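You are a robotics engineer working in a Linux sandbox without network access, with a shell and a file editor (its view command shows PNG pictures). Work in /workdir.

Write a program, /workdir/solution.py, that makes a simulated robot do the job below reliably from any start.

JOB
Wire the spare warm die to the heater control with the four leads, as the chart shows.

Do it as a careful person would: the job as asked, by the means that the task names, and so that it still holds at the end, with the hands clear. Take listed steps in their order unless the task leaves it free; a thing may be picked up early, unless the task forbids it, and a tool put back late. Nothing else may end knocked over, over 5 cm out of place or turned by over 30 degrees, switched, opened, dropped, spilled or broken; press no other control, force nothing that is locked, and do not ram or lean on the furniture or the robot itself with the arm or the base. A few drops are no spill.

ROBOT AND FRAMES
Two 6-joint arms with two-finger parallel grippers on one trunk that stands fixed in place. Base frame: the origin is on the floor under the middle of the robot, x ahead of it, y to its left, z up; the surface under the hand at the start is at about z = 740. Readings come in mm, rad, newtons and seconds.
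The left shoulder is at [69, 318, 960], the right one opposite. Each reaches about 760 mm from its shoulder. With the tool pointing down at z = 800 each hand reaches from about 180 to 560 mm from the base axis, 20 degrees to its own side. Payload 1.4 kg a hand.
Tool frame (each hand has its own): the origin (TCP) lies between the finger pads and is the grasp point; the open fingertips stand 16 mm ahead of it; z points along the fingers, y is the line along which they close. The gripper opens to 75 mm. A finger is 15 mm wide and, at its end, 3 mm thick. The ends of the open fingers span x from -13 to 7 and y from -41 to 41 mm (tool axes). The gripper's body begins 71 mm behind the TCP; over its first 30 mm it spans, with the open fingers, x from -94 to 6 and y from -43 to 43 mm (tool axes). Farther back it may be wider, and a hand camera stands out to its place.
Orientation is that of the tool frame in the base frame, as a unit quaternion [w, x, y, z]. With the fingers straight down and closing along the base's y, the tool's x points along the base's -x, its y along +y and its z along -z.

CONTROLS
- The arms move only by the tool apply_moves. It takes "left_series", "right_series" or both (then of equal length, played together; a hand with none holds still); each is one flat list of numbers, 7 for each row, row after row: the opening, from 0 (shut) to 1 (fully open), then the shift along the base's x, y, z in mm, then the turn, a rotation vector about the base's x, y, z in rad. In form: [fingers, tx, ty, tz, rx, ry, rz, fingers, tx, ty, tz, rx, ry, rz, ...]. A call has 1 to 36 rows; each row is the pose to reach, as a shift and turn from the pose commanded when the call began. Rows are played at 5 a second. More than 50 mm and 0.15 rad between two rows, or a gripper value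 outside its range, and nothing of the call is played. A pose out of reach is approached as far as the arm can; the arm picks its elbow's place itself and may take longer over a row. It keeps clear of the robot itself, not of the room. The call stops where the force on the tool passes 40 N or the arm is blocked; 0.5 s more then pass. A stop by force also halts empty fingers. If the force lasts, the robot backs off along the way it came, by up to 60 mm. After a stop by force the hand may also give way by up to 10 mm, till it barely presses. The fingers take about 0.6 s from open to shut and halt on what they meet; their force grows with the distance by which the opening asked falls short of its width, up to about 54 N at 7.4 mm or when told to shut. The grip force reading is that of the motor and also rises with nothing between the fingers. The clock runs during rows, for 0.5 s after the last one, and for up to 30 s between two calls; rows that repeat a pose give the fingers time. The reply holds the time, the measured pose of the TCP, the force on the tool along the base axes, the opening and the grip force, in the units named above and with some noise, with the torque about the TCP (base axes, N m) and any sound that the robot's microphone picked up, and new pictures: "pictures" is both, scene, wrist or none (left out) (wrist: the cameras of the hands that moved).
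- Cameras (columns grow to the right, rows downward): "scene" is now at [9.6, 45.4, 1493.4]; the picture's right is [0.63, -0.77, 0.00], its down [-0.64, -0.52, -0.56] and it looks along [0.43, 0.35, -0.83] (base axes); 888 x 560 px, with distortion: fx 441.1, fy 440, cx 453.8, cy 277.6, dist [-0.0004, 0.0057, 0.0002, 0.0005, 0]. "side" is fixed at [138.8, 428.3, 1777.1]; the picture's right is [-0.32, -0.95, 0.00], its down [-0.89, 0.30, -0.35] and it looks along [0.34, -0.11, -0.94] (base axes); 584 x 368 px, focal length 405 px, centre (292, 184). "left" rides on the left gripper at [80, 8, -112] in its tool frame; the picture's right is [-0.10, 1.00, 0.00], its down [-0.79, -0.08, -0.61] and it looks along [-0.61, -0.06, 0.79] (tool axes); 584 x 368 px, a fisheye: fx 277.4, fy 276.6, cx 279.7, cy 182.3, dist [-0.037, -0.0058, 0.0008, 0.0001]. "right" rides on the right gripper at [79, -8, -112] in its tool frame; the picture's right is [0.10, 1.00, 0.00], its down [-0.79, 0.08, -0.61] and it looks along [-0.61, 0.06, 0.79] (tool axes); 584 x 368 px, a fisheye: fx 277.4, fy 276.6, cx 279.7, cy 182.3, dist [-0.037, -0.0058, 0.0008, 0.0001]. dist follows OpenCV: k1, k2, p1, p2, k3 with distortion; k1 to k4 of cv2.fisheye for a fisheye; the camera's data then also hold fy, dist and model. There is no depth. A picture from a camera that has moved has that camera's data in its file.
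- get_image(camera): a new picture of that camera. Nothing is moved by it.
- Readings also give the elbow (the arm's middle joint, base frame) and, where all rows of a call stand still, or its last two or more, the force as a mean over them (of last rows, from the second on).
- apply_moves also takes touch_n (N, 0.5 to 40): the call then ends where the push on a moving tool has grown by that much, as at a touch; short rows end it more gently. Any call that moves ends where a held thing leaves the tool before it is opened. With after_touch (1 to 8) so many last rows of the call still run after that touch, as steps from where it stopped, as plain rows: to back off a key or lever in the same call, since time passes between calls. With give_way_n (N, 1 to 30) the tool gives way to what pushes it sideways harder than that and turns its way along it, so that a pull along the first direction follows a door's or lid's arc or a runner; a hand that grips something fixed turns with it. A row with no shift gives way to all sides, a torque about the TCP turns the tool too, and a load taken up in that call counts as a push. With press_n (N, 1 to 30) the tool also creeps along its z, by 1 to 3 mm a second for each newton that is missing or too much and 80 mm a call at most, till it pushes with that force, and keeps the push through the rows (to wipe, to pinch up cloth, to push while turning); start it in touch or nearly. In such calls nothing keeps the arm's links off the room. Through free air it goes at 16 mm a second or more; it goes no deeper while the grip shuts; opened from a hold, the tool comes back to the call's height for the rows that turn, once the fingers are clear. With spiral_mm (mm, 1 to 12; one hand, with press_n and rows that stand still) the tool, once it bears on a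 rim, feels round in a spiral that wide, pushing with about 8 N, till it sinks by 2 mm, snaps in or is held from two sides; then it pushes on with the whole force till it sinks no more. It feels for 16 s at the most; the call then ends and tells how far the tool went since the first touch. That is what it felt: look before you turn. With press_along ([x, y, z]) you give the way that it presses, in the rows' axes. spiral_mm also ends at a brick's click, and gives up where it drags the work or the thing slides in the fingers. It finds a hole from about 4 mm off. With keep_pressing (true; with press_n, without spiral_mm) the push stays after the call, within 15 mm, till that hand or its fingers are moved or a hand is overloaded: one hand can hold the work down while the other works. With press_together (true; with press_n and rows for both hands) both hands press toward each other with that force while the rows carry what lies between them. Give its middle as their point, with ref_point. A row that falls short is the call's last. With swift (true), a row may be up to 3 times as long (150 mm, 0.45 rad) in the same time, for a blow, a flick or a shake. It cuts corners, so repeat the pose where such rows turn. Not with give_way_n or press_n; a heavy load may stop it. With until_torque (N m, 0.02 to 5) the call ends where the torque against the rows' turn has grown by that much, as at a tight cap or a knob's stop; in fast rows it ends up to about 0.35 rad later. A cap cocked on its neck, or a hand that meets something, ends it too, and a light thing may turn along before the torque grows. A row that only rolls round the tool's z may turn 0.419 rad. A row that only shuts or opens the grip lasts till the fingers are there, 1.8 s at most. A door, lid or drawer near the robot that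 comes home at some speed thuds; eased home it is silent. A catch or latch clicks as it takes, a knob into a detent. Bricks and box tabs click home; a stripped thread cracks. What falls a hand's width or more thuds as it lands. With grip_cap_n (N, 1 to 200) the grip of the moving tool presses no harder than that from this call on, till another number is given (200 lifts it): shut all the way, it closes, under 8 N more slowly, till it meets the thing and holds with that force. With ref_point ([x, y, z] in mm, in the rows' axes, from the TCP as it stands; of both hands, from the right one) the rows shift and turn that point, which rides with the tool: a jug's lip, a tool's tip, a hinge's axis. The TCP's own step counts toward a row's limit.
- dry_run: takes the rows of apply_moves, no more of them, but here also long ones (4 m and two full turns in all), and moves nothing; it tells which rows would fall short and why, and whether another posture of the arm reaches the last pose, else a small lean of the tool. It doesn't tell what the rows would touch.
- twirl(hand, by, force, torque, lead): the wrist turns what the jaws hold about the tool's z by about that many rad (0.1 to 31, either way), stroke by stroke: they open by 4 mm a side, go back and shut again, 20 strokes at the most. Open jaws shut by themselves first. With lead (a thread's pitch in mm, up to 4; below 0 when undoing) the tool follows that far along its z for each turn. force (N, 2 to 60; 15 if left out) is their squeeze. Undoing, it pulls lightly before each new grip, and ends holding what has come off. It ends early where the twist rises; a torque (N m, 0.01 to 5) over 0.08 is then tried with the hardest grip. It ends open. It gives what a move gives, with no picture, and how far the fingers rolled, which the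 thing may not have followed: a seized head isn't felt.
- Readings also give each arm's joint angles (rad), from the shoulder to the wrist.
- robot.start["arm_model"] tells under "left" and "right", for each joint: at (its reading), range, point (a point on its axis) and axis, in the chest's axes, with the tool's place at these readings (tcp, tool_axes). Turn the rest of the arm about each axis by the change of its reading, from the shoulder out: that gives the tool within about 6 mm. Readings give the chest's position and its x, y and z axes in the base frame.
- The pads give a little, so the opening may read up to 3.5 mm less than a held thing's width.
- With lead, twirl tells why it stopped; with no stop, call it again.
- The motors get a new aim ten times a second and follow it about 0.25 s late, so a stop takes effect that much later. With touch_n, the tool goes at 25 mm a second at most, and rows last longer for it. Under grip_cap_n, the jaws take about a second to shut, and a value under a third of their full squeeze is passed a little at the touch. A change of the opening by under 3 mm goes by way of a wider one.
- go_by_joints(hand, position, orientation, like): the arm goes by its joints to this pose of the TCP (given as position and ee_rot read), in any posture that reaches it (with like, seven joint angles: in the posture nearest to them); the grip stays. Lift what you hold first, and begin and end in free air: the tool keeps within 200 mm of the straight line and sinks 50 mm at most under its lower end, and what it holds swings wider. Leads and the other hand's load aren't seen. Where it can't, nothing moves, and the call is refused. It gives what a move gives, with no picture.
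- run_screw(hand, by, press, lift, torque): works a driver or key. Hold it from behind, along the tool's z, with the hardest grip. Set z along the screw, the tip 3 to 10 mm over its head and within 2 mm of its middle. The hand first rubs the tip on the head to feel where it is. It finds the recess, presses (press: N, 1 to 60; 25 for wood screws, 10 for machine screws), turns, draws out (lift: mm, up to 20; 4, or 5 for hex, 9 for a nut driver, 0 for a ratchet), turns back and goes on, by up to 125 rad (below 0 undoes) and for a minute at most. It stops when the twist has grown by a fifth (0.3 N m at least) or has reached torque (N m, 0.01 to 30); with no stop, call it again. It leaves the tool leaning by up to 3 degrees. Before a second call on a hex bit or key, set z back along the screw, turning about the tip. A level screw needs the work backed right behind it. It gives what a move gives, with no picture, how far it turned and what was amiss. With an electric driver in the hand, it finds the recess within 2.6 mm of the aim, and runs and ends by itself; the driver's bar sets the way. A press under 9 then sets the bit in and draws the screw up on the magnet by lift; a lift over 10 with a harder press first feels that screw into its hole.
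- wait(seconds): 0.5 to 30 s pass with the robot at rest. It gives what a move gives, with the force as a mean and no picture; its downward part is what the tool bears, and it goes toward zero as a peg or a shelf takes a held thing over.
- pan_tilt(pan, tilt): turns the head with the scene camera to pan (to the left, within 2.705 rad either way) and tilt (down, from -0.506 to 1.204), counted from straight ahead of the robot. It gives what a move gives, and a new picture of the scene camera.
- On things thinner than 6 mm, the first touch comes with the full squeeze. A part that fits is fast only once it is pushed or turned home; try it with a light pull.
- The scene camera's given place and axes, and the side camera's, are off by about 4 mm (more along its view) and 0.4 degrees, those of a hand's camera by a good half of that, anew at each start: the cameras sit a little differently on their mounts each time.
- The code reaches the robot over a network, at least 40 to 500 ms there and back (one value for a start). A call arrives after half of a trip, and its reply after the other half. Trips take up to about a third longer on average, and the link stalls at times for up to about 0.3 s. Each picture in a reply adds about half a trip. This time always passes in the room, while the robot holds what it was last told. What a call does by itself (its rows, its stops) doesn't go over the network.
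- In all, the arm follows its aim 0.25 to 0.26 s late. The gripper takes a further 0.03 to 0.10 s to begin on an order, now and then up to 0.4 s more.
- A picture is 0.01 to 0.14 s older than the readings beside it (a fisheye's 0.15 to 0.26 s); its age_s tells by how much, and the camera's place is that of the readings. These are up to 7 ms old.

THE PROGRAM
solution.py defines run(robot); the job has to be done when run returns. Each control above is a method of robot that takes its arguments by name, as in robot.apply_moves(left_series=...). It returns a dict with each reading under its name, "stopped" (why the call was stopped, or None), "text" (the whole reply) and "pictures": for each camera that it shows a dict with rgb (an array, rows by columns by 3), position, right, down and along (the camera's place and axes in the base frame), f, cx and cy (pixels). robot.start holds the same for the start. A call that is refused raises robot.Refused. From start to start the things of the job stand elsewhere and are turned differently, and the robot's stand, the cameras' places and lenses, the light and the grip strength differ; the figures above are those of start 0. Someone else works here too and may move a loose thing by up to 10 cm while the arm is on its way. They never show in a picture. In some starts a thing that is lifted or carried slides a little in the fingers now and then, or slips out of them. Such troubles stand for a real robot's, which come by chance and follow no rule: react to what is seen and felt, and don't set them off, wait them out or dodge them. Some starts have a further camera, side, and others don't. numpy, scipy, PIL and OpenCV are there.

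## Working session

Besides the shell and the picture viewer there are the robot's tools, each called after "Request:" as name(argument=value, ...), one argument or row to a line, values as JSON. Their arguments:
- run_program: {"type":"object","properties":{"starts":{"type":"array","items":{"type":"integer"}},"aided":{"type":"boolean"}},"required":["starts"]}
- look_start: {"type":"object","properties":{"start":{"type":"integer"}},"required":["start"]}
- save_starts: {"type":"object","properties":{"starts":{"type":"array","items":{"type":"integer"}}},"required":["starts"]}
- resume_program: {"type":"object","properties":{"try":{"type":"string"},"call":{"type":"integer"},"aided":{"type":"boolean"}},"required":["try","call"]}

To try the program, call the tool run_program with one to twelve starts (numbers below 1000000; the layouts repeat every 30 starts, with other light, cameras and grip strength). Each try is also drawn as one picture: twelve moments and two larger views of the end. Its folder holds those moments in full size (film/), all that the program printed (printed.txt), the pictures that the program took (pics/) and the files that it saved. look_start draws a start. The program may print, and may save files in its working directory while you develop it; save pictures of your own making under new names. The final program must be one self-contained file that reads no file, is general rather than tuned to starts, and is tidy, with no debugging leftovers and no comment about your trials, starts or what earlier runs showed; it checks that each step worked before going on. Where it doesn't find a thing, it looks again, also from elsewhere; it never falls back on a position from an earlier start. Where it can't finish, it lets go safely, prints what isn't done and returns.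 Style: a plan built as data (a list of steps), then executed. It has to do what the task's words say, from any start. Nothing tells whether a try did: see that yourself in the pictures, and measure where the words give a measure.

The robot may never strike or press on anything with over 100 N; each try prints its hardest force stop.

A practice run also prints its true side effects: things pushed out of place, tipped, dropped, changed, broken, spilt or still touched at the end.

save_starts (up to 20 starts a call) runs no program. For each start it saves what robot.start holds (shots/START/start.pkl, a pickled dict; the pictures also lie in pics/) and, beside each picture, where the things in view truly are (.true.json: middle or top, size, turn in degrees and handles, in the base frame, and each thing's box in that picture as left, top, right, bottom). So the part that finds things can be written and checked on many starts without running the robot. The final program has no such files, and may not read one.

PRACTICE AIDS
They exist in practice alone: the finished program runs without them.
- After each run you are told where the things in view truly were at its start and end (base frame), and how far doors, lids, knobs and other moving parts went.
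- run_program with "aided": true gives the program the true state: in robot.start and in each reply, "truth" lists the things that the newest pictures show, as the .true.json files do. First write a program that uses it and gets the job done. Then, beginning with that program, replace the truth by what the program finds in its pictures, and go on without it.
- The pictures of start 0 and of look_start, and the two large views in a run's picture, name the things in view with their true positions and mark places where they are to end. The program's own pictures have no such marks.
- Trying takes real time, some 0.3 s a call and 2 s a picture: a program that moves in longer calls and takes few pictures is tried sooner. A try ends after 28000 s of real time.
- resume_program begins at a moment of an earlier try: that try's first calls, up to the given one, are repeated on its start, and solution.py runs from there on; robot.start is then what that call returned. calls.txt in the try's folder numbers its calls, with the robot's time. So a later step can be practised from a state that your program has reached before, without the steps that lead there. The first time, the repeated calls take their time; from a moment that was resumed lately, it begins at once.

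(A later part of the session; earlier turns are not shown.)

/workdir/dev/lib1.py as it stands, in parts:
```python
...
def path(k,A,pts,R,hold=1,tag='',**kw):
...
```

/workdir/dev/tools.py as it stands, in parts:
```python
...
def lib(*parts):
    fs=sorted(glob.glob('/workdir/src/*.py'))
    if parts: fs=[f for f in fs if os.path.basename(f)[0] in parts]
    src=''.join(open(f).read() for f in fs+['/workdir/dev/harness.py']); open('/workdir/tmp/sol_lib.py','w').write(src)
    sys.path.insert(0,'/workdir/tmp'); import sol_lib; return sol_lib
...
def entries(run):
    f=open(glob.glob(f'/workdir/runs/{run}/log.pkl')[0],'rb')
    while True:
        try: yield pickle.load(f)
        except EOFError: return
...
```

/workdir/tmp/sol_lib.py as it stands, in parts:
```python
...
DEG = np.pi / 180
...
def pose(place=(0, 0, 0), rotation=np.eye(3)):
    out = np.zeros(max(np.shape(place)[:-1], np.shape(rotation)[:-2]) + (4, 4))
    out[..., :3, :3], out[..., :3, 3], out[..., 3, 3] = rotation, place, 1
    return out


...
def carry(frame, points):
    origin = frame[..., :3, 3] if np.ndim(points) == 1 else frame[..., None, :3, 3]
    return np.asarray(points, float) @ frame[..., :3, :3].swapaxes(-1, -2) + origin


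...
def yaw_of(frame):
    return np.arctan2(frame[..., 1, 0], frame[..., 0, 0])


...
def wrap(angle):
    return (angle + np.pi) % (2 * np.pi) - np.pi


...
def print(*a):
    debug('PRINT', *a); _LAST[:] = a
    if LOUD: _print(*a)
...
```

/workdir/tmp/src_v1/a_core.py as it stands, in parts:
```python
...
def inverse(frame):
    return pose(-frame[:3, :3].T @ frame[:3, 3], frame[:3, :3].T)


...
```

View /workdir/tmp/a.png

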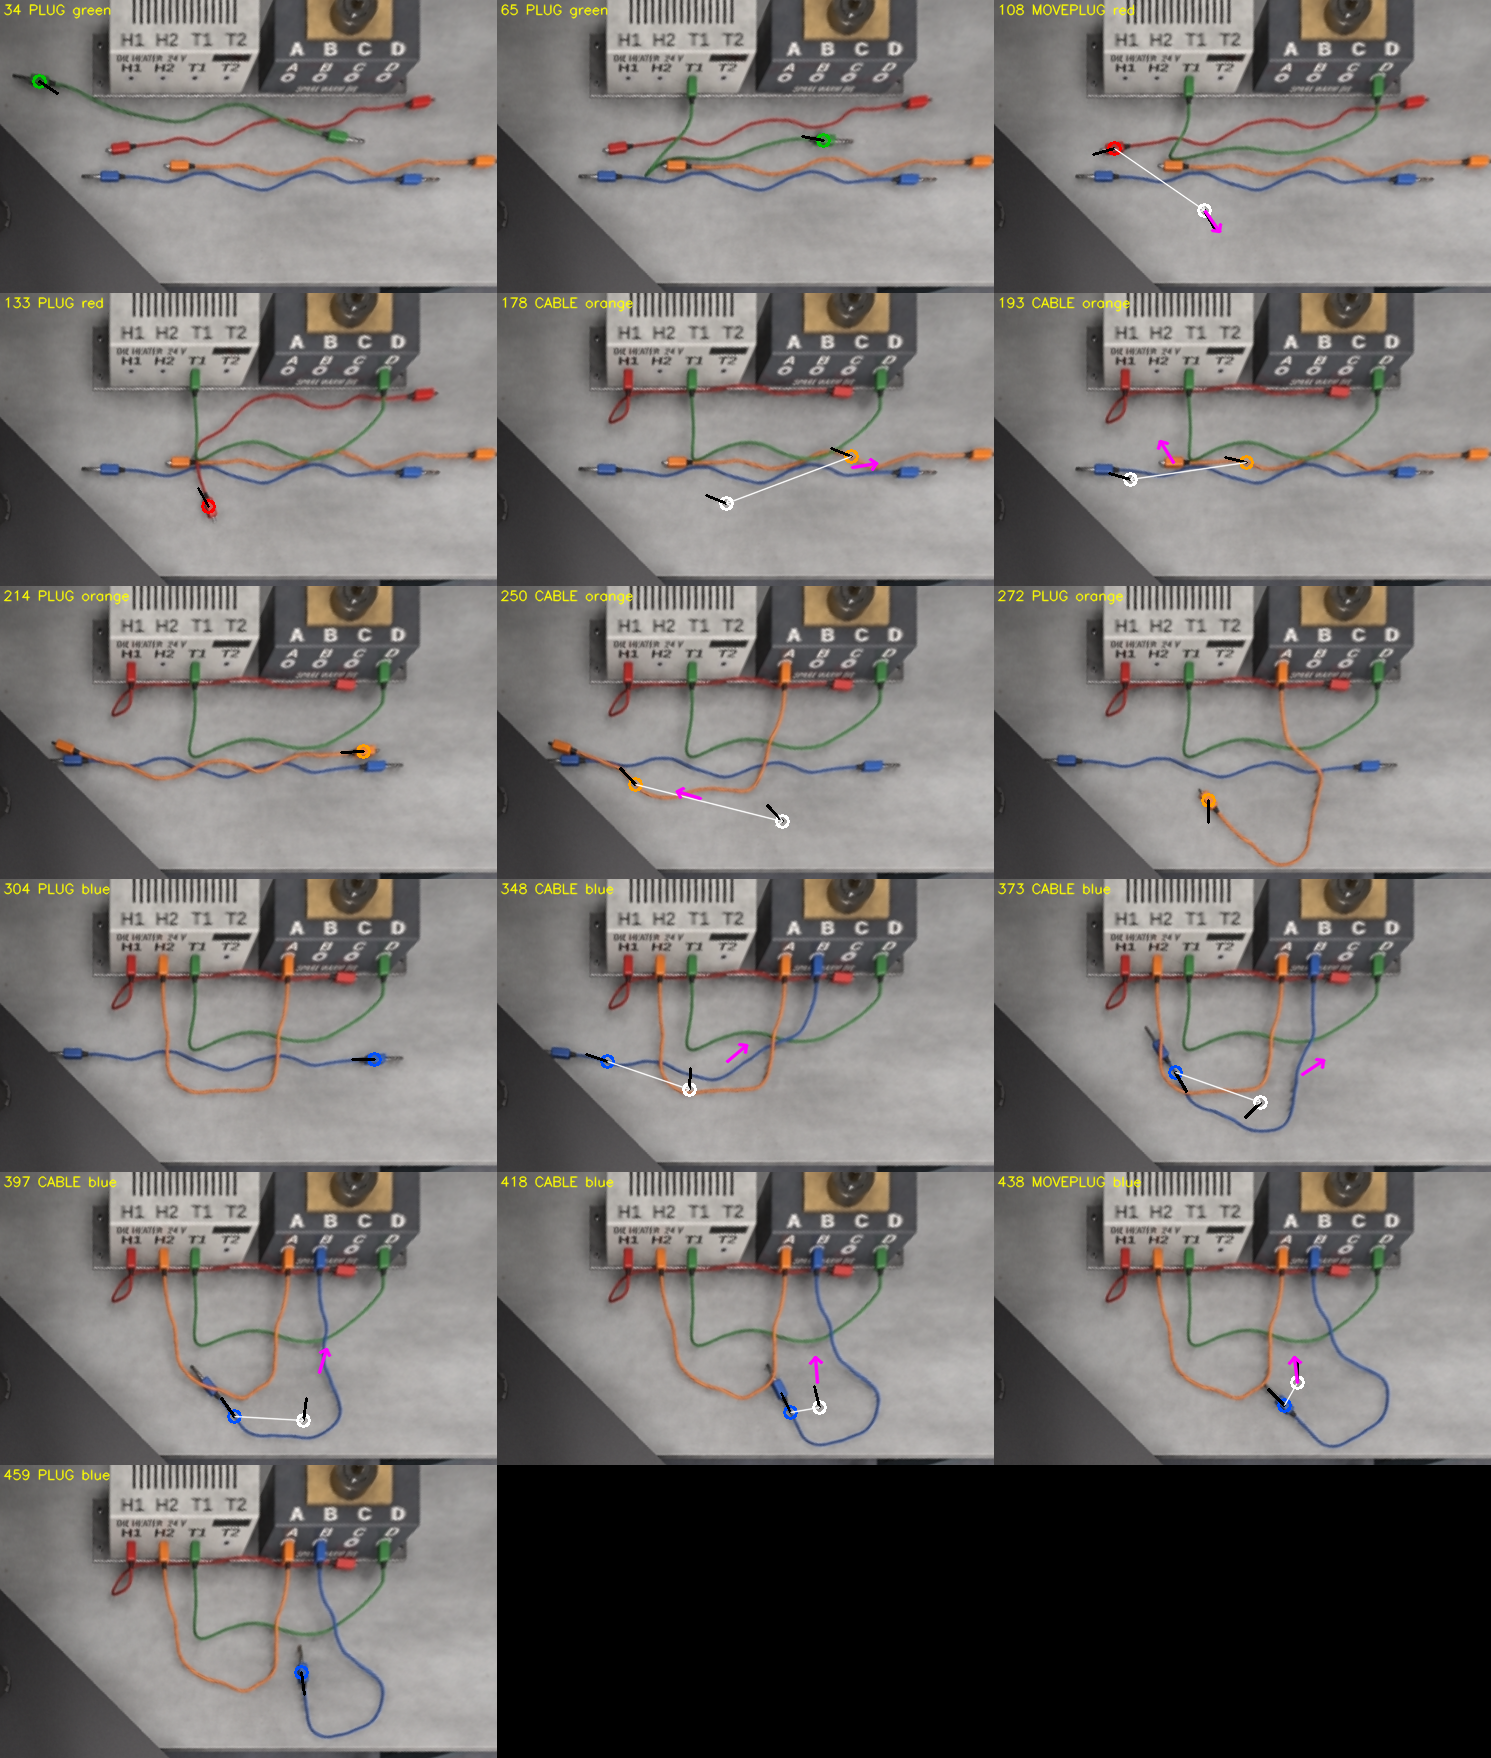

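```bash
cd /workdir; python3 dev/maps.py 029_start16 30 700 4; cp tmp/a.png tmp/b.png; python3 dev/maps.py 029_start15 30 700 4; grep -h -A14 -B8 REGRIP runs/029_start1[569]/debug.txt | cut -c1-110 | awk 'NR<=75'
```

```text
[58]       push 7 [-6.7  2.2  0.3] [-0.5  2.2] ([553.0, 115.0, 784.0], 91)
[59]       push 10 [-4.6  2.8  0.5] [-0.5  2.2] ([554.0, 116.0, 784.0], 91)
[60]       push 10 [-4.3  3.   0.2] [-0.5  2.2] ([554.0, 116.0, 784.0], 91)
[61]       push 13 [-2.5  3.3  0.6] [-0.5  2.2] ([555.0, 117.0, 784.0], 91)
[62]       push 13 [0.9 3.5 0.7] [-0.5  2.2] ([558.0, 119.0, 784.0], 91)
[63]       push 13 [4.3 3.3 0.6] [-0.5  2.2] ([560.0, 122.0, 784.0], 91)
[64]       push 13 [4.5 3.3 0.7] [-0.5  2.2] ([560.0, 122.0, 784.0], 91)
[65]       push 0 [1.1 0.4 0.3] [0. 0.] ([560.0, 122.0, 784.0], 91)
[65]      REGRIP 2.9722442947262486
[67]       push 0 [ 2.2 -0.8  0.2] [0. 0.] ([560.0, 122.0, 785.0], 91)
[68]      shut 12.8
[69]       push 6 [ 6.1  1.8 -0.9] [0. 0.] ([560.0, 122.0, 785.0], 91)
[70]       push 6 [ 6.1  1.7 -0.9] [0. 0.] ([560.0, 122.0, 785.0], 91)
[71]       push 9 [ 7.2  2.4 -0.8] [0. 0.] ([561.0, 122.0, 785.0], 91)
[72]    .. heard: snap
[72]       push 12 [ 9.3  2.9 -0.5] [0. 0.] ([562.0, 123.0, 785.0], 91)
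[73]       push 14 [10.5  3.2 -0.2] [0. 0.] ([562.0, 124.0, 785.0], 91)
[74]       push 0 [ 5.9 -0.7 -0.7] [0. 0.] ([562.0, 124.0, 785.0], 91)
[81] survey {'red': (2, 42), 'orange': (2, 61), 'green': (1, 39), 'blue': (2, 46)}
[81] gap D 1.8 -3.3 1.27
[81]   PLUG green [-51. 234.  81.] -> T1 style 37 0 -12 (2.01, 0.79)
[84]      fits [0.98, 0.8, 0.76]
[84]      plug seen [-1.1  0.2  0.8] 1 1.11 0.98
--
[275]       push 0 [-23.8  -0.2   0.3] [-2.1  0.2] ([376.0, 272.0, 788.0], 83)
[276]       push 3 [-17.3   0.2   1.3] [-1.9 -0. ] ([381.0, 276.0, 788.0], 84)
[277]       push 1 [-17.4   0.2   0.5] [-1.9 -0. ] ([380.0, 277.0, 789.0], 83)
[278]       push 4 [-16.8   0.5   1.1] [-1.9 -0. ] ([380.0, 277.0, 789.0], 83)
[279]       push 7 [-16.    0.6   0.8] [-1.9 -0. ] ([381.0, 277.0, 789.0], 83)
[280]       push 10 [-14.7   1.3   1.1] [-1.9 -0. ] ([381.0, 277.0, 788.0], 83)
[281]       push 13 [-13.7   1.7   0.9] [-1.9 -0. ] ([382.0, 278.0, 789.0], 83)
[282]       push 0 [-15.7  -0.1   0.6] [0. 0.] ([382.0, 278.0, 788.0], 83)
[282]      REGRIP 4.0
[284]       push 0 [-14.    0.9  -0.7] [0. 0.] ([382.0, 277.0, 784.0], 91)
[285]      shut 12.8
[286]       push 6 [-5.9  0.6  0.2] [0. 0.] ([386.0, 281.0, 784.0], 91)
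[287]       push 4 [-4.2  0.5 -0.3] [0. 0.] ([387.0, 283.0, 785.0], 91)
[288]       push 4 [-4.1  0.5 -0.3] [0. 0.] ([387.0, 283.0, 785.0], 91)
[289]       push 7 [-2.9  0.8 -0.5] [0. 0.] ([387.0, 283.0, 785.0], 90)
[290]       push 10 [ 1.   1.1 -0.1] [0. 0.] ([390.0, 286.0, 785.0], 90)
[291]       push 10 [ 4.2  1.  -0.1] [0. 0.] ([393.0, 288.0, 785.0], 91)
[292]       push 10 [ 4.3  1.1 -0.1] [0. 0.] ([393.0, 288.0, 785.0], 91)
[293]    .. heard: snap
[293]       push 13 [7.6 1.4 0.2] [0. 0.] ([395.0, 290.0, 785.0], 91)
[294]       push 15 [8.1 1.6 0.2] [0. 0.] ([395.0, 290.0, 785.0], 91)
[295]       push 0 [ 5.1 -1.5 -0. ] [0. 0.] ([395.0, 290.0, 785.0], 91)
[302] survey {'red': (1, 46), 'orange': (2, 55), 'green': (0, 41), 'blue': (0, 38)}
--
[70]       push 4 [-18.7   1.9  -0.6] [-0.4  1.3] ([548.0, 110.0, 783.0], 93)
[71]       push 7 [-16.8   2.2  -0.5] [-0.4  1.3] ([549.0, 111.0, 783.0], 93)
[72]       push 7 [-16.7   2.1  -0.7] [-0.4  1.3] ([549.0, 111.0, 783.0], 93)
[73]       push 10 [-12.    2.2  -0.3] [-0.4  1.3] ([552.0, 114.0, 784.0], 93)
[74]       push 10 [-10.4   2.1  -0.7] [-0.4  1.3] ([553.0, 115.0, 784.0], 93)
[75]       push 10 [-10.2   2.1  -0.7] [-0.4  1.3] ([553.0, 115.0, 784.0], 93)
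[76]       push 13 [-9.6  2.8 -0.7] [-0.4  1.3] ([553.0, 115.0, 784.0], 93)
[77]       push 0 [-11.8   1.8  -0.4] [0. 0.] ([553.0, 115.0, 784.0], 93)
[77]      REGRIP 4.0
[79]       push 0 [-9.2 -0.5 -1.3] [0. 0.] ([553.0, 115.0, 784.0], 91)
[80]      shut 13.3
[81]       push 6 [-5.6  1.6 -0.9] [0. 0.] ([554.0, 115.0, 784.0], 91)
[82]       push 6 [-4.6  1.5 -0.6] [0. 0.] ([554.0, 116.0, 785.0], 91)
[83]       push 9 [-3.3  1.9 -0.6] [0. 0.] ([555.0, 116.0, 784.0], 91)
[84]       push 12 [ 3.4  2.4 -0.6] [0. 0.] ([559.0, 121.0, 785.0], 91)
[85]       push 10 [ 3.5  2.3 -0.7] [0. 0.] ([560.0, 121.0, 785.0], 91)
[86]    .. heard: snap
[86]       push 13 [ 7.6  2.5 -0.5] [0. 0.] ([562.0, 124.0, 785.0], 91)
[87]       push 15 [ 8.   2.8 -0.8] [0. 0.] ([562.0, 124.0, 785.0], 91)
[88]       push 0 [ 4.8  1.4 -0.5] [0. 0.] ([562.0, 124.0, 785.0], 91)
[95] survey {'red': (2, 47), 'orange': (1, 49), 'green': (1, 49), 'blue': (2, 45)}
[95] gap D -0.5 -4.7 1.28
[95]   CABLE green [-62. 150.  57.] -> [-190. -120.   -3.] expect [-154. -158.  -38.] style 0 0 180 (0.54, 1.5
--
[198]       push 4 [-19.5   2.1  -0.2] [-0.5  1.1] ([480.0, 178.0, 783.0], 93)
[199]       push 7 [-17.7   2.2  -0.1] [-0.5  1.1] ([481.0, 179.0, 783.0], 93)
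[200]       push 7 [-16.1   2.2   0.1] [-0.5  1.1] ([482.0, 180.0, 784.0], 93)
```

View /workdir/tmp/b.png

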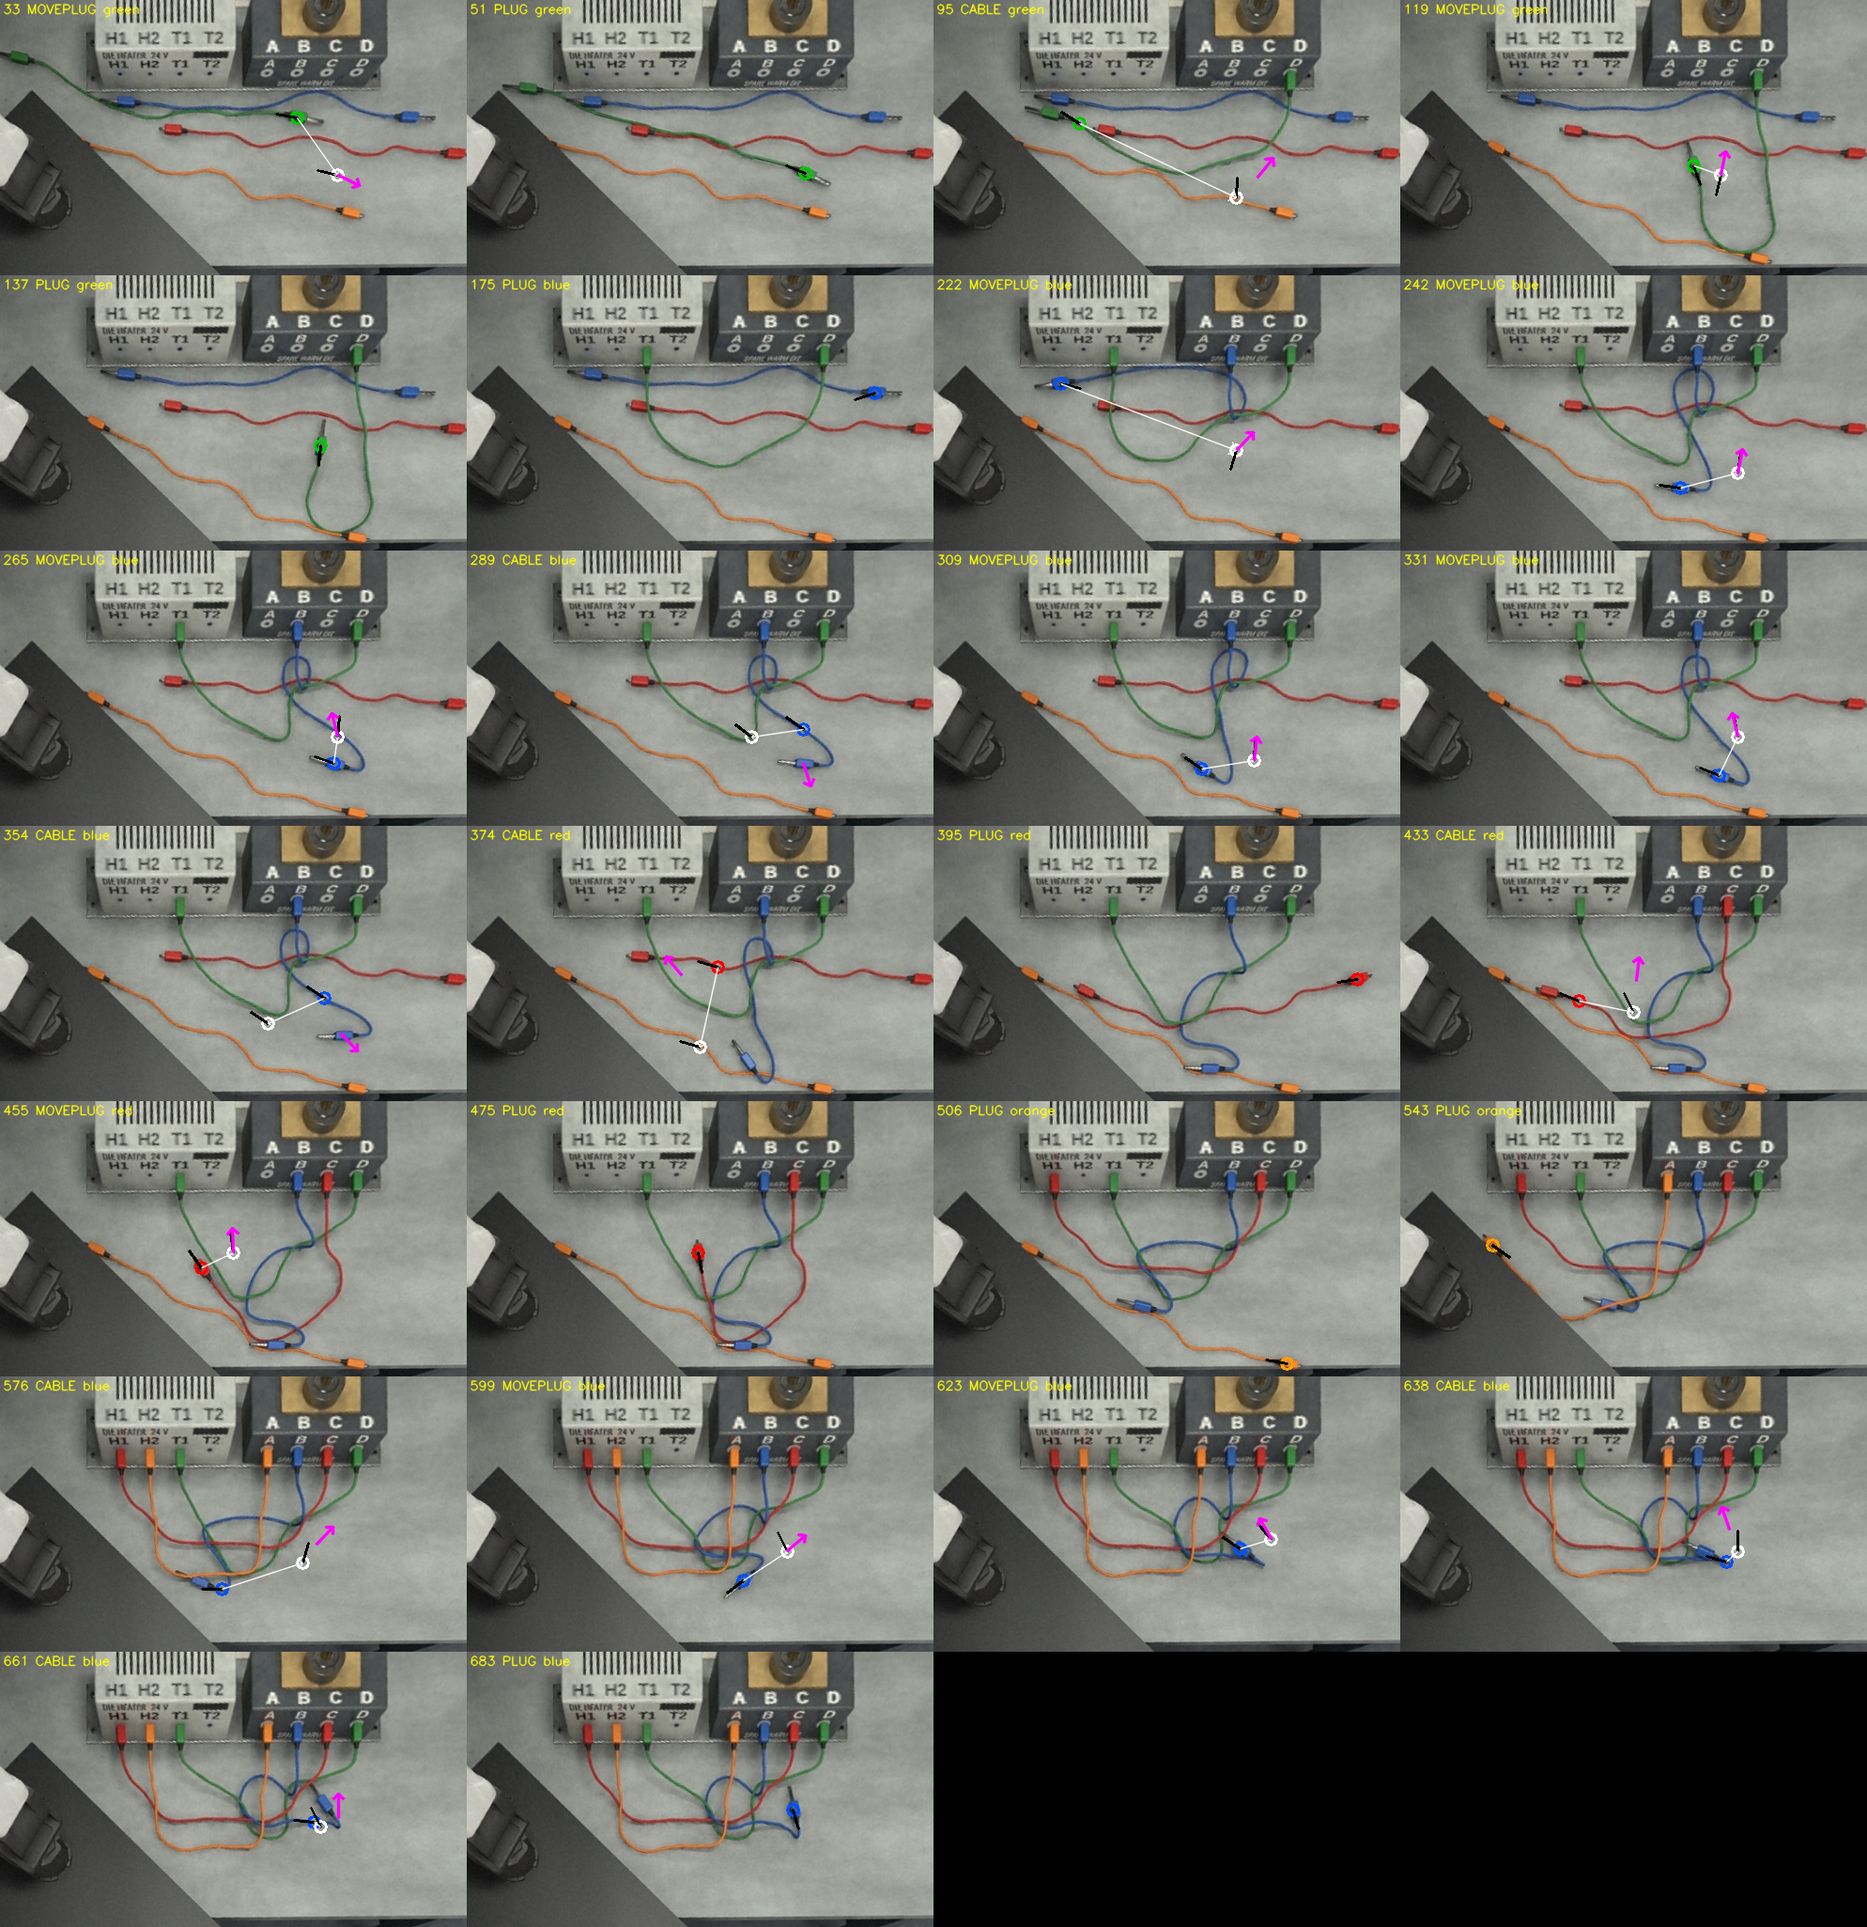

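View /workdir/tmp/a.png

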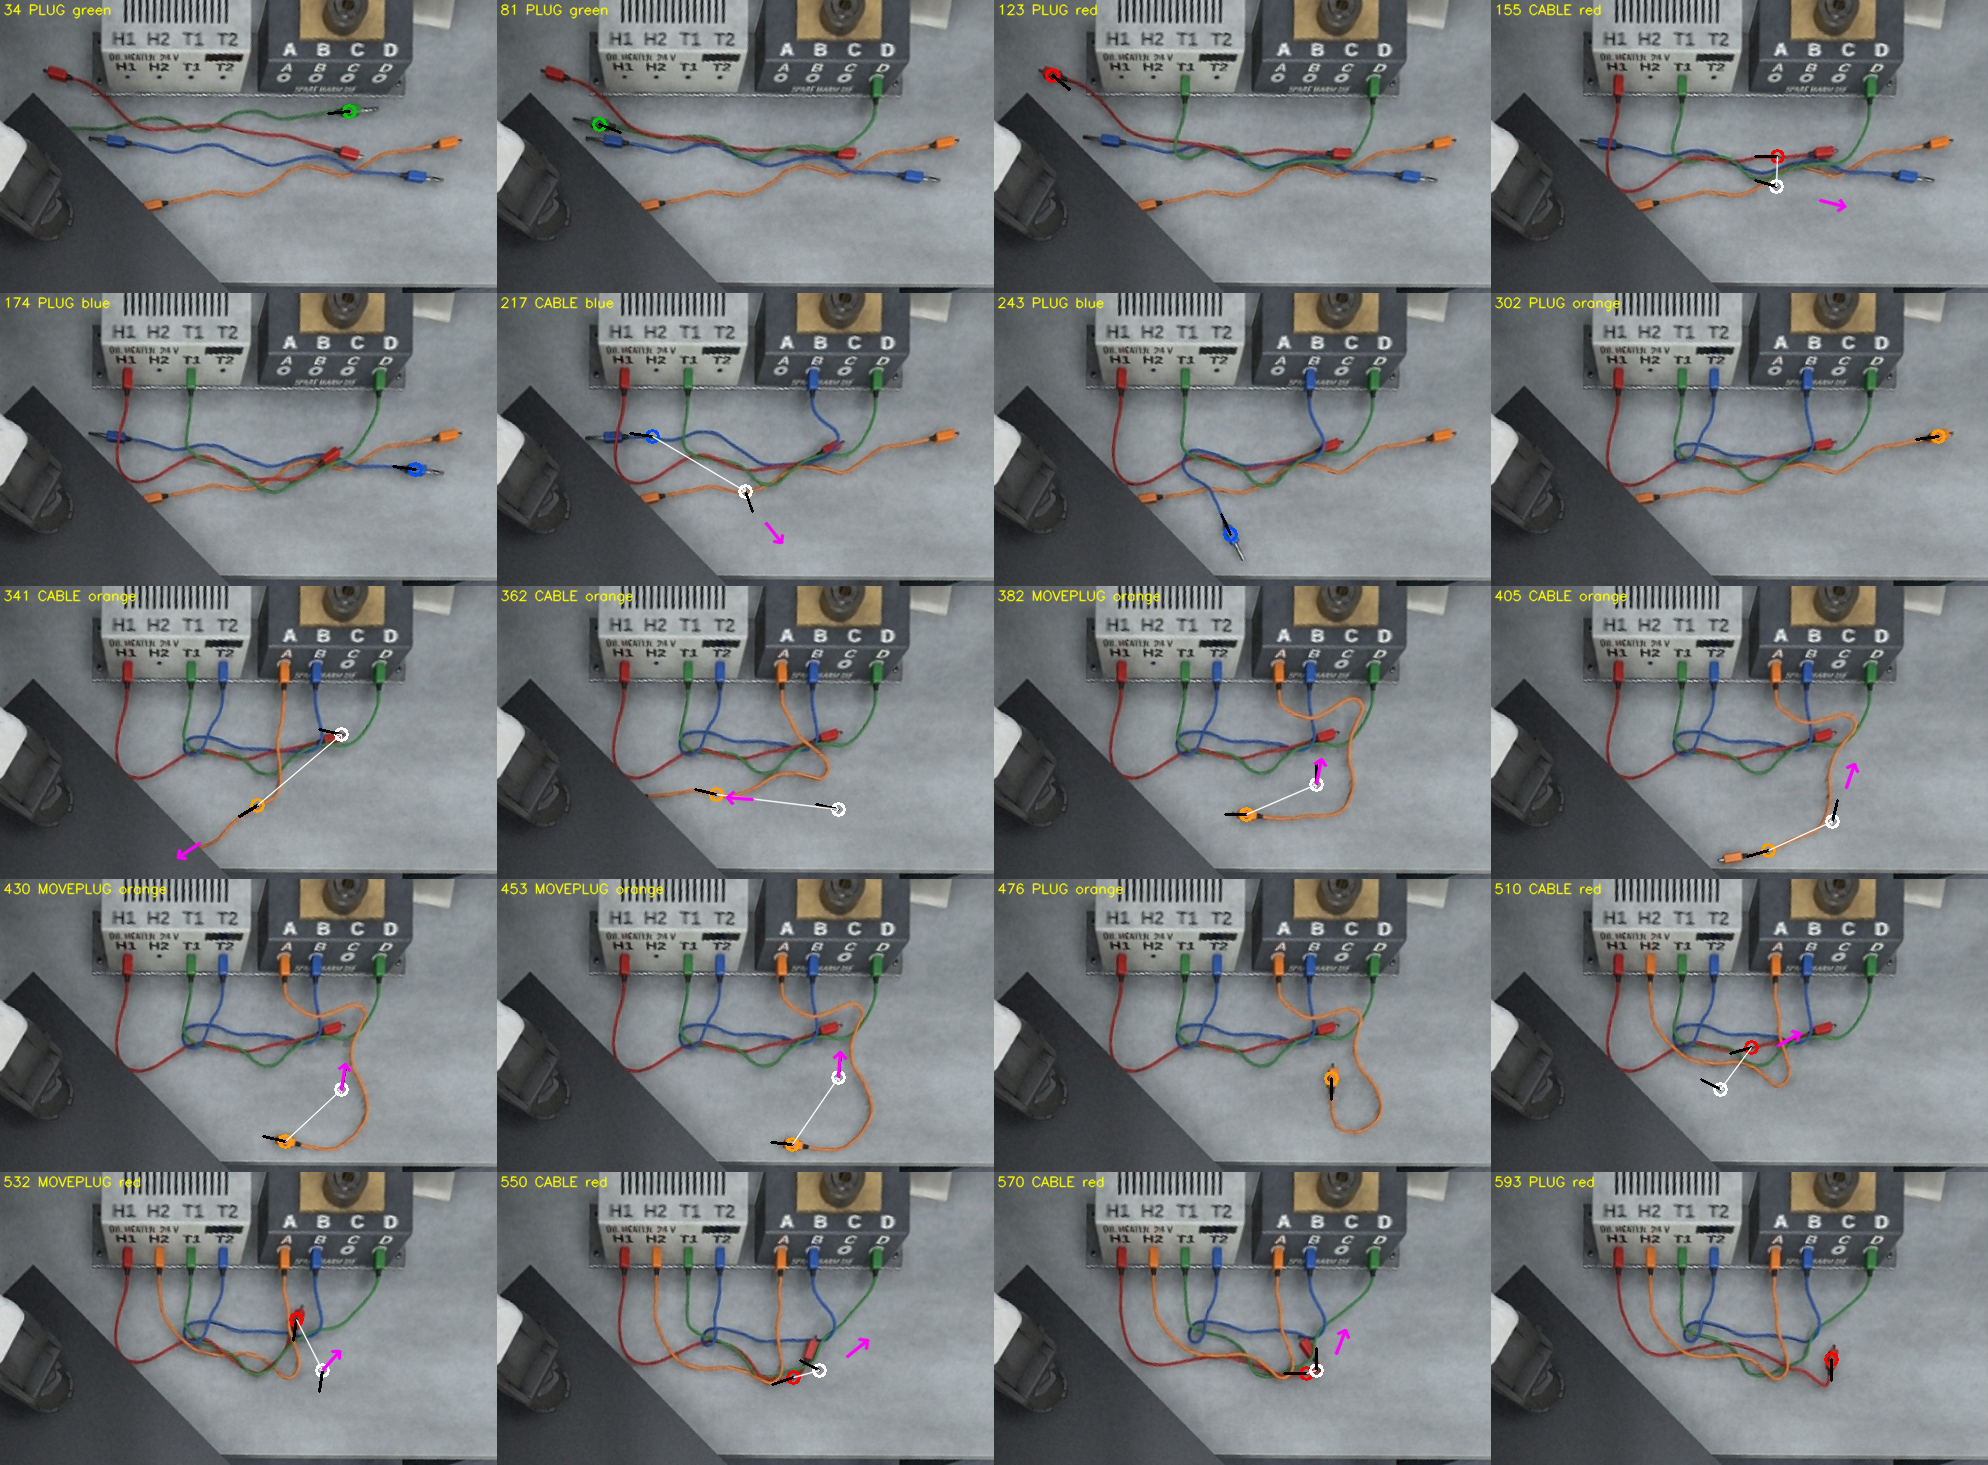

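```bash
cd /workdir; cat > tmp/w1.py <<'EOF'
import sys; sys.path.insert(0,'dev')
from tools import *
S=lib(); DEG=S.DEG
run,c,a,b=sys.argv[1],sys.argv[2],int(sys.argv[3]),int(sys.argv[4])
rig=None
for n,t,d in entries(run):
    if t=='survey': rig=d[0]
    if n>b: break
    if t=='apply_moves' and n>=a:
        kw,r=d; T=[x for x in r.get('truth') or [] if x['name']==c+' plug']
        P=[S.carry(S.inverse(rig),np.array(x['centre'])) for x in T]
        w,*ax=r['left_ee_rot']; tool=S.pose(r['left_position'],S.Rotation.from_quat([*ax,w]).as_matrix()); L=S.inverse(rig)@tool
        print(n,'tcp',L[:3,3].round(),'yaw %.0f'%(S.wrap(S.yaw_of(L)+np.pi)/DEG),'w %.1f'%r['left_grip_width'],len(kw['left_series'])//7,[(p.round().tolist(),x['tilt']) for p,x in zip(P,T) if p[0]<-25 or p[2]<30])
EOF
python3 tmp/w1.py 029_start15 orange 434 472;  python3 tmp/w1.py 029_start16 blue 246 286
```

```text
434 tcp [-303.  -71.   38.] yaw -100 w 24.8 5 [([-283.0, -65.0, 7.0], 90), ([-30.0, -51.0, 45.0], 90)]
435 tcp [-302.  -71.   34.] yaw -100 w 24.8 2 [([-283.0, -65.0, 7.0], 90), ([-30.0, -51.0, 45.0], 90)]
436 tcp [-302.  -70.   17.] yaw -100 w 24.8 5 [([-283.0, -65.0, 7.0], 90), ([-30.0, -51.0, 45.0], 90)]
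437 tcp [-303.  -70.   17.] yaw -100 w 12.8 5 [([-286.0, -65.0, 7.0], 90), ([-30.0, -51.0, 45.0], 90)]
439 tcp [-294.  -79.   48.] yaw -110 w 12.8 3 [([-277.0, -76.0, 38.0], 90), ([-30.0, -51.0, 45.0], 90)]
440 tcp [-278.  -95.   47.] yaw -126 w 12.8 3 [([-263.0, -91.0, 37.0], 91), ([-30.0, -51.0, 45.0], 90)]
441 tcp [-264. -109.   47.] yaw -142 w 12.8 3 [([-248.0, -105.0, 37.0], 91), ([-30.0, -51.0, 45.0], 90)]
442 tcp [-247. -124.   49.] yaw -158 w 12.8 3 [([-233.0, -121.0, 38.0], 91), ([-30.0, -51.0, 45.0], 90)]
443 tcp [-232. -139.   48.] yaw -174 w 12.8 3 [([-217.0, -137.0, 37.0], 91), ([-30.0, -51.0, 45.0], 90)]
444 tcp [-216. -157.   50.] yaw 170 w 12.8 3 [([-204.0, -154.0, 37.0], 91), ([-30.0, -51.0, 45.0], 90)]
445 tcp [-216. -157.   30.] yaw 170 w 12.8 2 [([-204.0, -154.0, 17.0], 91), ([-30.0, -51.0, 45.0], 90)]
446 tcp [-217. -156.   21.] yaw 170 w 12.8 3 [([-204.0, -153.0, 9.0], 91), ([-30.0, -51.0, 45.0], 90)]
447 tcp [-216. -156.   20.] yaw 170 w 24.8 3 [([-203.0, -149.0, 7.0], 90), ([-30.0, -51.0, 45.0], 90)]
448 tcp [-216. -154.   45.] yaw 170 w 24.8 4 [([-285.0, -83.0, 7.0], 90), ([-30.0, -51.0, 45.0], 90)]
450 tcp [-23. 108. 184.] yaw -112 w 24.8 20 [([-289.0, -82.0, 7.0], 90), ([-30.0, -51.0, 45.0], 90)]
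451 tcp [ -5. 363. 239.] yaw -20 w 24.8 20 [([-289.0, -82.0, 7.0], 90), ([-30.0, -51.0, 45.0], 90)]
452 tcp [-90. 572. 279.] yaw 60 w 24.8 19 [([-289.0, -82.0, 7.0], 90), ([-30.0, -51.0, 45.0], 90)]
455 tcp [-80.  96. 156.] yaw -44 w 24.8 20 [([-289.0, -82.0, 7.0], 90), ([-30.0, -51.0, 45.0], 90)]
456 tcp [-310.  -84.   64.] yaw -93 w 24.8 16 [([-289.0, -82.0, 7.0], 90), ([-30.0, -51.0, 45.0], 90)]
457 tcp [-309.  -89.   38.] yaw -95 w 24.8 5 [([-289.0, -82.0, 7.0], 90), ([-30.0, -51.0, 45.0], 90)]
458 tcp [-308.  -88.   35.] yaw -95 w 24.8 2 [([-289.0, -82.0, 7.0], 90), ([-30.0, -51.0, 45.0], 90)]
459 tcp [-308.  -89.   18.] yaw -95 w 24.8 5 [([-289.0, -82.0, 7.0], 90), ([-30.0, -51.0, 45.0], 90)]
460 tcp [-310.  -89.   18.] yaw -95 w 13.2 5 [([-293.0, -82.0, 7.0], 90), ([-30.0, -51.0, 45.0], 90)]
462 tcp [-305.  -88.   41.] yaw -100 w 13.2 3 [([-288.0, -81.0, 30.0], 91), ([-30.0, -51.0, 45.0], 90)]
463 tcp [-286. -101.   46.] yaw -115 w 12.8 3 [([-270.0, -95.0, 35.0], 90), ([-30.0, -51.0, 45.0], 90)]
464 tcp [-267. -113.   46.] yaw -130 w 12.8 3 [([-251.0, -107.0, 35.0], 90), ([-30.0, -51.0, 45.0], 90)]
465 tcp [-249. -124.   46.] yaw -145 w 12.8 3 [([-232.0, -120.0, 36.0], 90), ([-30.0, -51.0, 45.0], 90)]
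466 tcp [-228. -135.   46.] yaw -159 w 12.8 3 [([-212.0, -132.0, 36.0], 91), ([-30.0, -51.0, 45.0], 90)]
467 tcp [-209. -146.   47.] yaw -174 w 12.8 3 [([-195.0, -144.0, 36.0], 91), ([-30.0, -51.0, 45.0], 90)]
468 tcp [-196. -156.   26.] yaw 176 w 12.8 4 [([-182.0, -154.0, 14.0], 91), ([-30.0, -51.0, 45.0], 90)]
469 tcp [-196. -156.   19.] yaw 176 w 12.8 2 [([-182.0, -154.0, 7.0], 91), ([-30.0, -51.0, 45.0], 90)]
470 tcp [-195. -156.   19.] yaw 176 w 24.8 3 [([-183.0, -149.0, 7.0], 90), ([-30.0, -51.0, 45.0], 90)]
471 tcp [-195. -153.   45.] yaw 176 w 24.8 4 [([-183.0, -149.0, 7.0], 90), ([-30.0, -51.0, 45.0], 90)]
246 tcp [-220.  -86.   33.] yaw -94 w 25.0 5 [([-217.0, -72.0, 8.0], 90)]
247 tcp [-220.  -86.   31.] yaw -93 w 25.0 2 [([-217.0, -72.0, 8.0], 90)]
248 tcp [-221.  -83.   16.] yaw -92 w 25.0 5 [([-217.0, -72.0, 8.0], 90)]
249 tcp [-221.  -83.   16.] yaw -92 w 13.3 5 [([-220.0, -72.0, 7.0], 89)]
251 tcp [-219.  -87.   45.] yaw -98 w 12.9 3 [([-216.0, -77.0, 36.0], 90)]
252 tcp [-211. -103.   45.] yaw -114 w 12.9 3 [([-207.0, -93.0, 36.0], 93)]
253 tcp [-208. -121.   45.] yaw -131 w 12.9 3 [([-200.0, -113.0, 36.0], 94)]
254 tcp [-202. -138.   47.] yaw -147 w 12.9 3 [([-194.0, -134.0, 37.0], 94)]
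255 tcp [-195. -156.   46.] yaw -163 w 12.9 3 [([-186.0, -155.0, 37.0], 93)]
256 tcp [-191. -174.   46.] yaw -180 w 12.9 3 [([-181.0, -177.0, 36.0], 90)]
257 tcp [-187. -181.   27.] yaw 175 w 12.9 3 [([-179.0, -186.0, 16.0], 89)]
258 tcp [-187. -182.   22.] yaw 175 w 12.9 3 [([-179.0, -186.0, 11.0], 89)]
259 tcp [-187. -183.   22.] yaw 175 w 25.0 3 [([-184.0, -181.0, 8.0], 91)]
260 tcp [-187. -182.   48.] yaw 175 w 25.0 4 [([-216.0, -164.0, 8.0], 90)]
262 tcp [-11. 123. 194.] yaw -102 w 25.0 20 [([-216.0, -164.0, 8.0], 90)]
263 tcp [-18. 379. 250.] yaw -3 w 25.0 20 [([-216.0, -164.0, 8.0], 90)]
264 tcp [-92. 536. 276.] yaw 61 w 25.0 15 [([-216.0, -164.0, 8.0], 90)]
267 tcp [ -3. 306. 219.] yaw 0 w 25.0 20 [([-216.0, -164.0, 8.0], 90)]
268 tcp [-45.  36. 145.] yaw -64 w 25.0 20 [([-216.0, -164.0, 8.0], 90)]
269 tcp [-218. -173.   62.] yaw -106 w 25.0 16 [([-216.0, -164.0, 8.0], 90)]
270 tcp [-222. -179.   34.] yaw -103 w 25.0 5 [([-216.0, -164.0, 8.0], 90)]
271 tcp [-222. -178.   27.] yaw -103 w 25.0 2 [([-216.0, -164.0, 8.0], 90)]
272 tcp [-222. -179.   17.] yaw -103 w 25.0 5 [([-216.0, -164.0, 8.0], 90)]
273 tcp [-223. -179.   17.] yaw -103 w 13.3 5 [([-219.0, -164.0, 8.0], 91)]
275 tcp [-221. -175.   41.] yaw -107 w 13.3 3 [([-215.0, -161.0, 32.0], 93)]
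276 tcp [-211. -178.   45.] yaw -123 w 13.3 3 [([-204.0, -166.0, 36.0], 94)]
277 tcp [-200. -179.   45.] yaw -138 w 13.3 3 [([-190.0, -170.0, 37.0], 95)]
278 tcp [-190. -180.   45.] yaw -152 w 13.3 3 [([-178.0, -175.0, 37.0], 95)]
279 tcp [-180. -180.   45.] yaw -167 w 13.3 3 [([-166.0, -179.0, 36.0], 93)]
280 tcp [-170. -182.   46.] yaw 179 w 13.3 3 [([-157.0, -187.0, 36.0], 91)]
281 tcp [-170. -182.   26.] yaw 178 w 13.3 2 [([-156.0, -185.0, 16.0], 91)]
282 tcp [-169. -181.   20.] yaw 178 w 12.9 2 [([-155.0, -184.0, 11.0], 91)]
283 tcp [-169. -181.   20.] yaw 178 w 25.0 3 [([-162.0, -179.0, 8.0], 90)]
284 tcp [-169. -182.   49.] yaw 179 w 25.0 4 [([-217.0, -169.0, 8.0], 90)]
286 tcp [ -4. 131. 192.] yaw -99 w 25.0 20 [([-217.0, -169.0, 8.0], 90)]
```

```bash
cd /workdir; cat dev/replan.py; grep -E "MOVEPLUG|CABLE" runs/029_start1[56]/debug.txt | cut -d: -f2 | sed 's/plugs.*//' | cut -c1-150
```

```text
"""replan.py run n:colour ...: what the present planner would do at logged surveys"""
import sys,time,re; sys.path.insert(0,'/workdir/dev')
from tools import *
S=lib(); DEG=S.DEG; ims=[]; k=.62; half=(400,235); cx=-85
C={'red':(0,0,255),'orange':(0,160,255),'green':(0,200,0),'blue':(255,80,0)}
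args=sys.argv[1:]; jobs=[]
for a in args:
    if ':' in a: jobs[-1][1].append((int(a.split(':')[0]),[c for c in C if c[0]==a.split(':')[1]][0]))
    else: jobs.append((a,[]))
for run,want in jobs:
    p=None
    for n,t,d in entries(run):
        if n>max(want)[0]: break
        if t=='start': st=d
        if t=='pan_tilt': view=S.View(d[1]['pictures']['scene'])
        if t=='survey' and any(n==w[0] for w in want):
            if p is None:
                arm=S.Arm(Fake(st),'left'); arm.errors=d[1]; p=S.Planner(arm,d[0],WIRING); p.approaches={s:p.best_approach(c,s) for c in WIRING for s in WIRING[c]}
            p.seated=d[2]; p.leads=S.find_leads(view,p.rig,{c:d[2]&set(WIRING[c]) for c in WIRING})
            for c in [w[1] for w in want if w[0]==n]:
                t0=time.time(); m=p.next_move(c)
                im,_=S.bench_map(view,view.rgb,4,S.carry(p.rig,(cx,0,0)),half,k,S.yaw_of(p.rig)); im=im[:,:,::-1].copy()
                def px(z): l=p.local(z); return int((half[0]-l.imag)*k),int((half[1]-l.real+cx)*k)
                def hand(g,col): z=S.spot(g.target[:3,3]); cv2.circle(im,px(z),6,col,2); cv2.line(im,px(z),px(z-35*np.exp(1j*(S.yaw_of(g.target)+g.yaw))),(0,0,0),2); return z
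                txt='none'
                if m:
                    g,to=m; z=hand(g,C[c]); txt=f"{'PLUG '+to if isinstance(to,str) else 'MOVE' if g.on_plug else 'CABLE'} p{g.hold[0]/DEG:.0f} r{g.roll/DEG:.0f} s{g.yaw/DEG:.0f} {g.info}"
                    if not isinstance(to,str):
                        w=hand(to,(255,255,255)); cv2.arrowedLine(im,px(z),px(w),(255,255,255),1,cv2.LINE_AA,tipLength=.05)
                        for e,h in to.expected: cv2.arrowedLine(im,px(e),px(e+40*np.exp(1j*h)),(255,0,255),2,cv2.LINE_AA,tipLength=.3)
                ims.append(label(im,f'{n} {c[0]} {txt} {time.time()-t0:.0f}s'))
sheet(ims,3)
[155]   CABLE red [-102.  -62.   90.] -> [-150.  -60.   75.] expect [-173. -131. -104.] style 15 0 180 (1.04, 0.79, [75]) 
[217]   CABLE blue [-82. 150.  81.] -> [-170.    0. -159.] expect [-221.  -35. -143.] style 0 0 180 (0.65, 1.78, [62]) 
[341]   CABLE orange [-204.  -16.  122.] -> [ -90. -150.   77.] expect [-266.   79.  123.] style 0 0 180 (0.94, 5.96, [289]) 
[362]   CABLE orange [-186.   46.   78.] -> [-210. -150.   78.] expect [-194.  -12.   85.] style 0 0 180 (0.68, 3.83, [140]) 
[382]   MOVEPLUG orange [-219.   -8.   90.] -> [-170. -120.   -0.] expect [-169. -120.  -11.] style 0 0 180 (0.22, 0.76, [1]) 
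[405]   CABLE orange [-276.  -48.  106.] -> [-230. -150.  -14.] expect [-175. -173.  -19.] style 0 -15 180 (1.72, 1.01, [60]) 
[430]   MOVEPLUG orange [-273.  -60.   78.] -> [-190. -150.  -12.] expect [-189. -150.  -11.] style 0 0 180 (0.18, 0.68, [1]) 
[453]   MOVEPLUG orange [-279.  -77.   84.] -> [-170. -150.   -6.] expect [-169. -150.   -6.] style 0 0 180 (0.18, 0.71, [1]) 
[510]   CABLE red [-122.  -20.  106.] -> [-190.   30.   61.] expect [-118.  -63.  -62.] style 15 0 180 (0.97, 2.22, [120]) 
[532]   MOVEPLUG red [-88. -79.  -9.] -> [-170. -120.   -9.] expect [-169. -121.  -43.] style 35 0 0 (3.86, 0.62, [1]) 
[550]   CABLE red [-182.  -78.  108.] -> [-170. -120.   63.] expect [-147. -166.  -51.] style 15 0 180 (2.25, 0.81, [54]) 
[570]   CABLE red [-175. -104.   91.] -> [-170. -120.    1.] expect [-143. -153.  -21.] style 15 0 180 (0.9, 1.22, [50]) 
[33]   MOVEPLUG green [ -52. -110. -101.] -> [-150. -180. -101.] expect [-150. -181. -117.] [ 10. 277.  64.] style 15 12 0 (0.34, 6.82, [503, 1]) 
[95]   CABLE green [-62. 150.  57.] -> [-190. -120.   -3.] expect [-154. -158.  -38.] style 0 0 180 (0.54, 1.57, [53]) 
[119]   MOVEPLUG green [-134. -104.   19.] -> [-150. -150.  -11.] expect [-149. -150.  -12.] style 15 0 0 (0.09, 0.29, [1]) 
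[222]   MOVEPLUG blue [-36. 182. 100.] -> [-150. -120.   10.] expect [-149. -121.  -45.] style 15 -23 -25 (1.81, 1.53, [1]) 
[242]   MOVEPLUG blue [-215.  -81.   82.] -> [-190. -180.   -8.] expect [-189. -180.  -11.] style 15 0 180 (0.09, 0.64, [1]) 
[265]   MOVEPLUG blue [-216. -174.   70.] -> [-170. -180.   -5.] expect [-169. -180.   15.] style 15 0 180 (0.09, 0.87, [1]) 
[289]   CABLE blue [-157. -178.   55.] -> [-170.  -90.   55.] expect [-216. -178. -161.] style 15 0 180 (0.43, 1.11, [125]) 
[309]   MOVEPLUG blue [-225.  -61.   55.] -> [-210. -150.   -5.] expect [-209. -150.   -9.] style 15 0 180 (0.09, 0.54, [1]) 
[331]   MOVEPLUG blue [-236. -148.   70.] -> [-170. -180.   10.] expect [-169. -180.   14.] style 15 0 180 (0.09, 0.7, [1]) 
[354]   CABLE blue [-146. -158.   56.] -> [-190.  -60.   56.] expect [-208. -186. -135.] style 15 0 180 (0.5, 0.83, [148]) 
[374]   CABLE red [-92. -32.  74.] -> [-230.   -0.   74.] expect [-106.   32.   39.] [-104. -287.  -95.] style 15 0 180 (0.49, 5.07, [363, 137]) 
[433]   CABLE red [-150.   92.   71.] -> [-170.   -0.   26.] expect [-116.   -5.   -9.] style 15 0 180 (0.23, 1.24, [56]) 
[455]   MOVEPLUG red [-136.   54.   37.] -> [-110.   -0.    7.] expect [-109.    0.    1.] style 0 0 180 (0.67, 0.6, [1]) 
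[576]   CABLE blue [-216.   18.   90.] -> [-170. -120.  -15.] expect [-138. -144.  -43.] style 0 0 180 (1.04, 1.13, [41]) 
[599]   MOVEPLUG blue [-200.  -75.  130.] -> [-150. -150.   25.] expect [-149. -151.  -50.] style 15 0 180 (0.09, 1.19, [1]) 
[623]   MOVEPLUG blue [-146. -127.   55.] -> [-130. -180.   40.] expect [-129. -180.   30.] style 15 0 180 (0.36, 1.19, [1]) 
[638]   CABLE blue [-168. -160.   75.] -> [-150. -180.    0.] expect [-112. -166.   21.] style 15 0 180 (0.23, 1.69, [41]) 
[661]   CABLE blue [-142. -140.   87.] -> [-150. -150.   27.] expect [-134. -181.    0.] style 15 0 180 (0.34, 0.86, [60]) 
```

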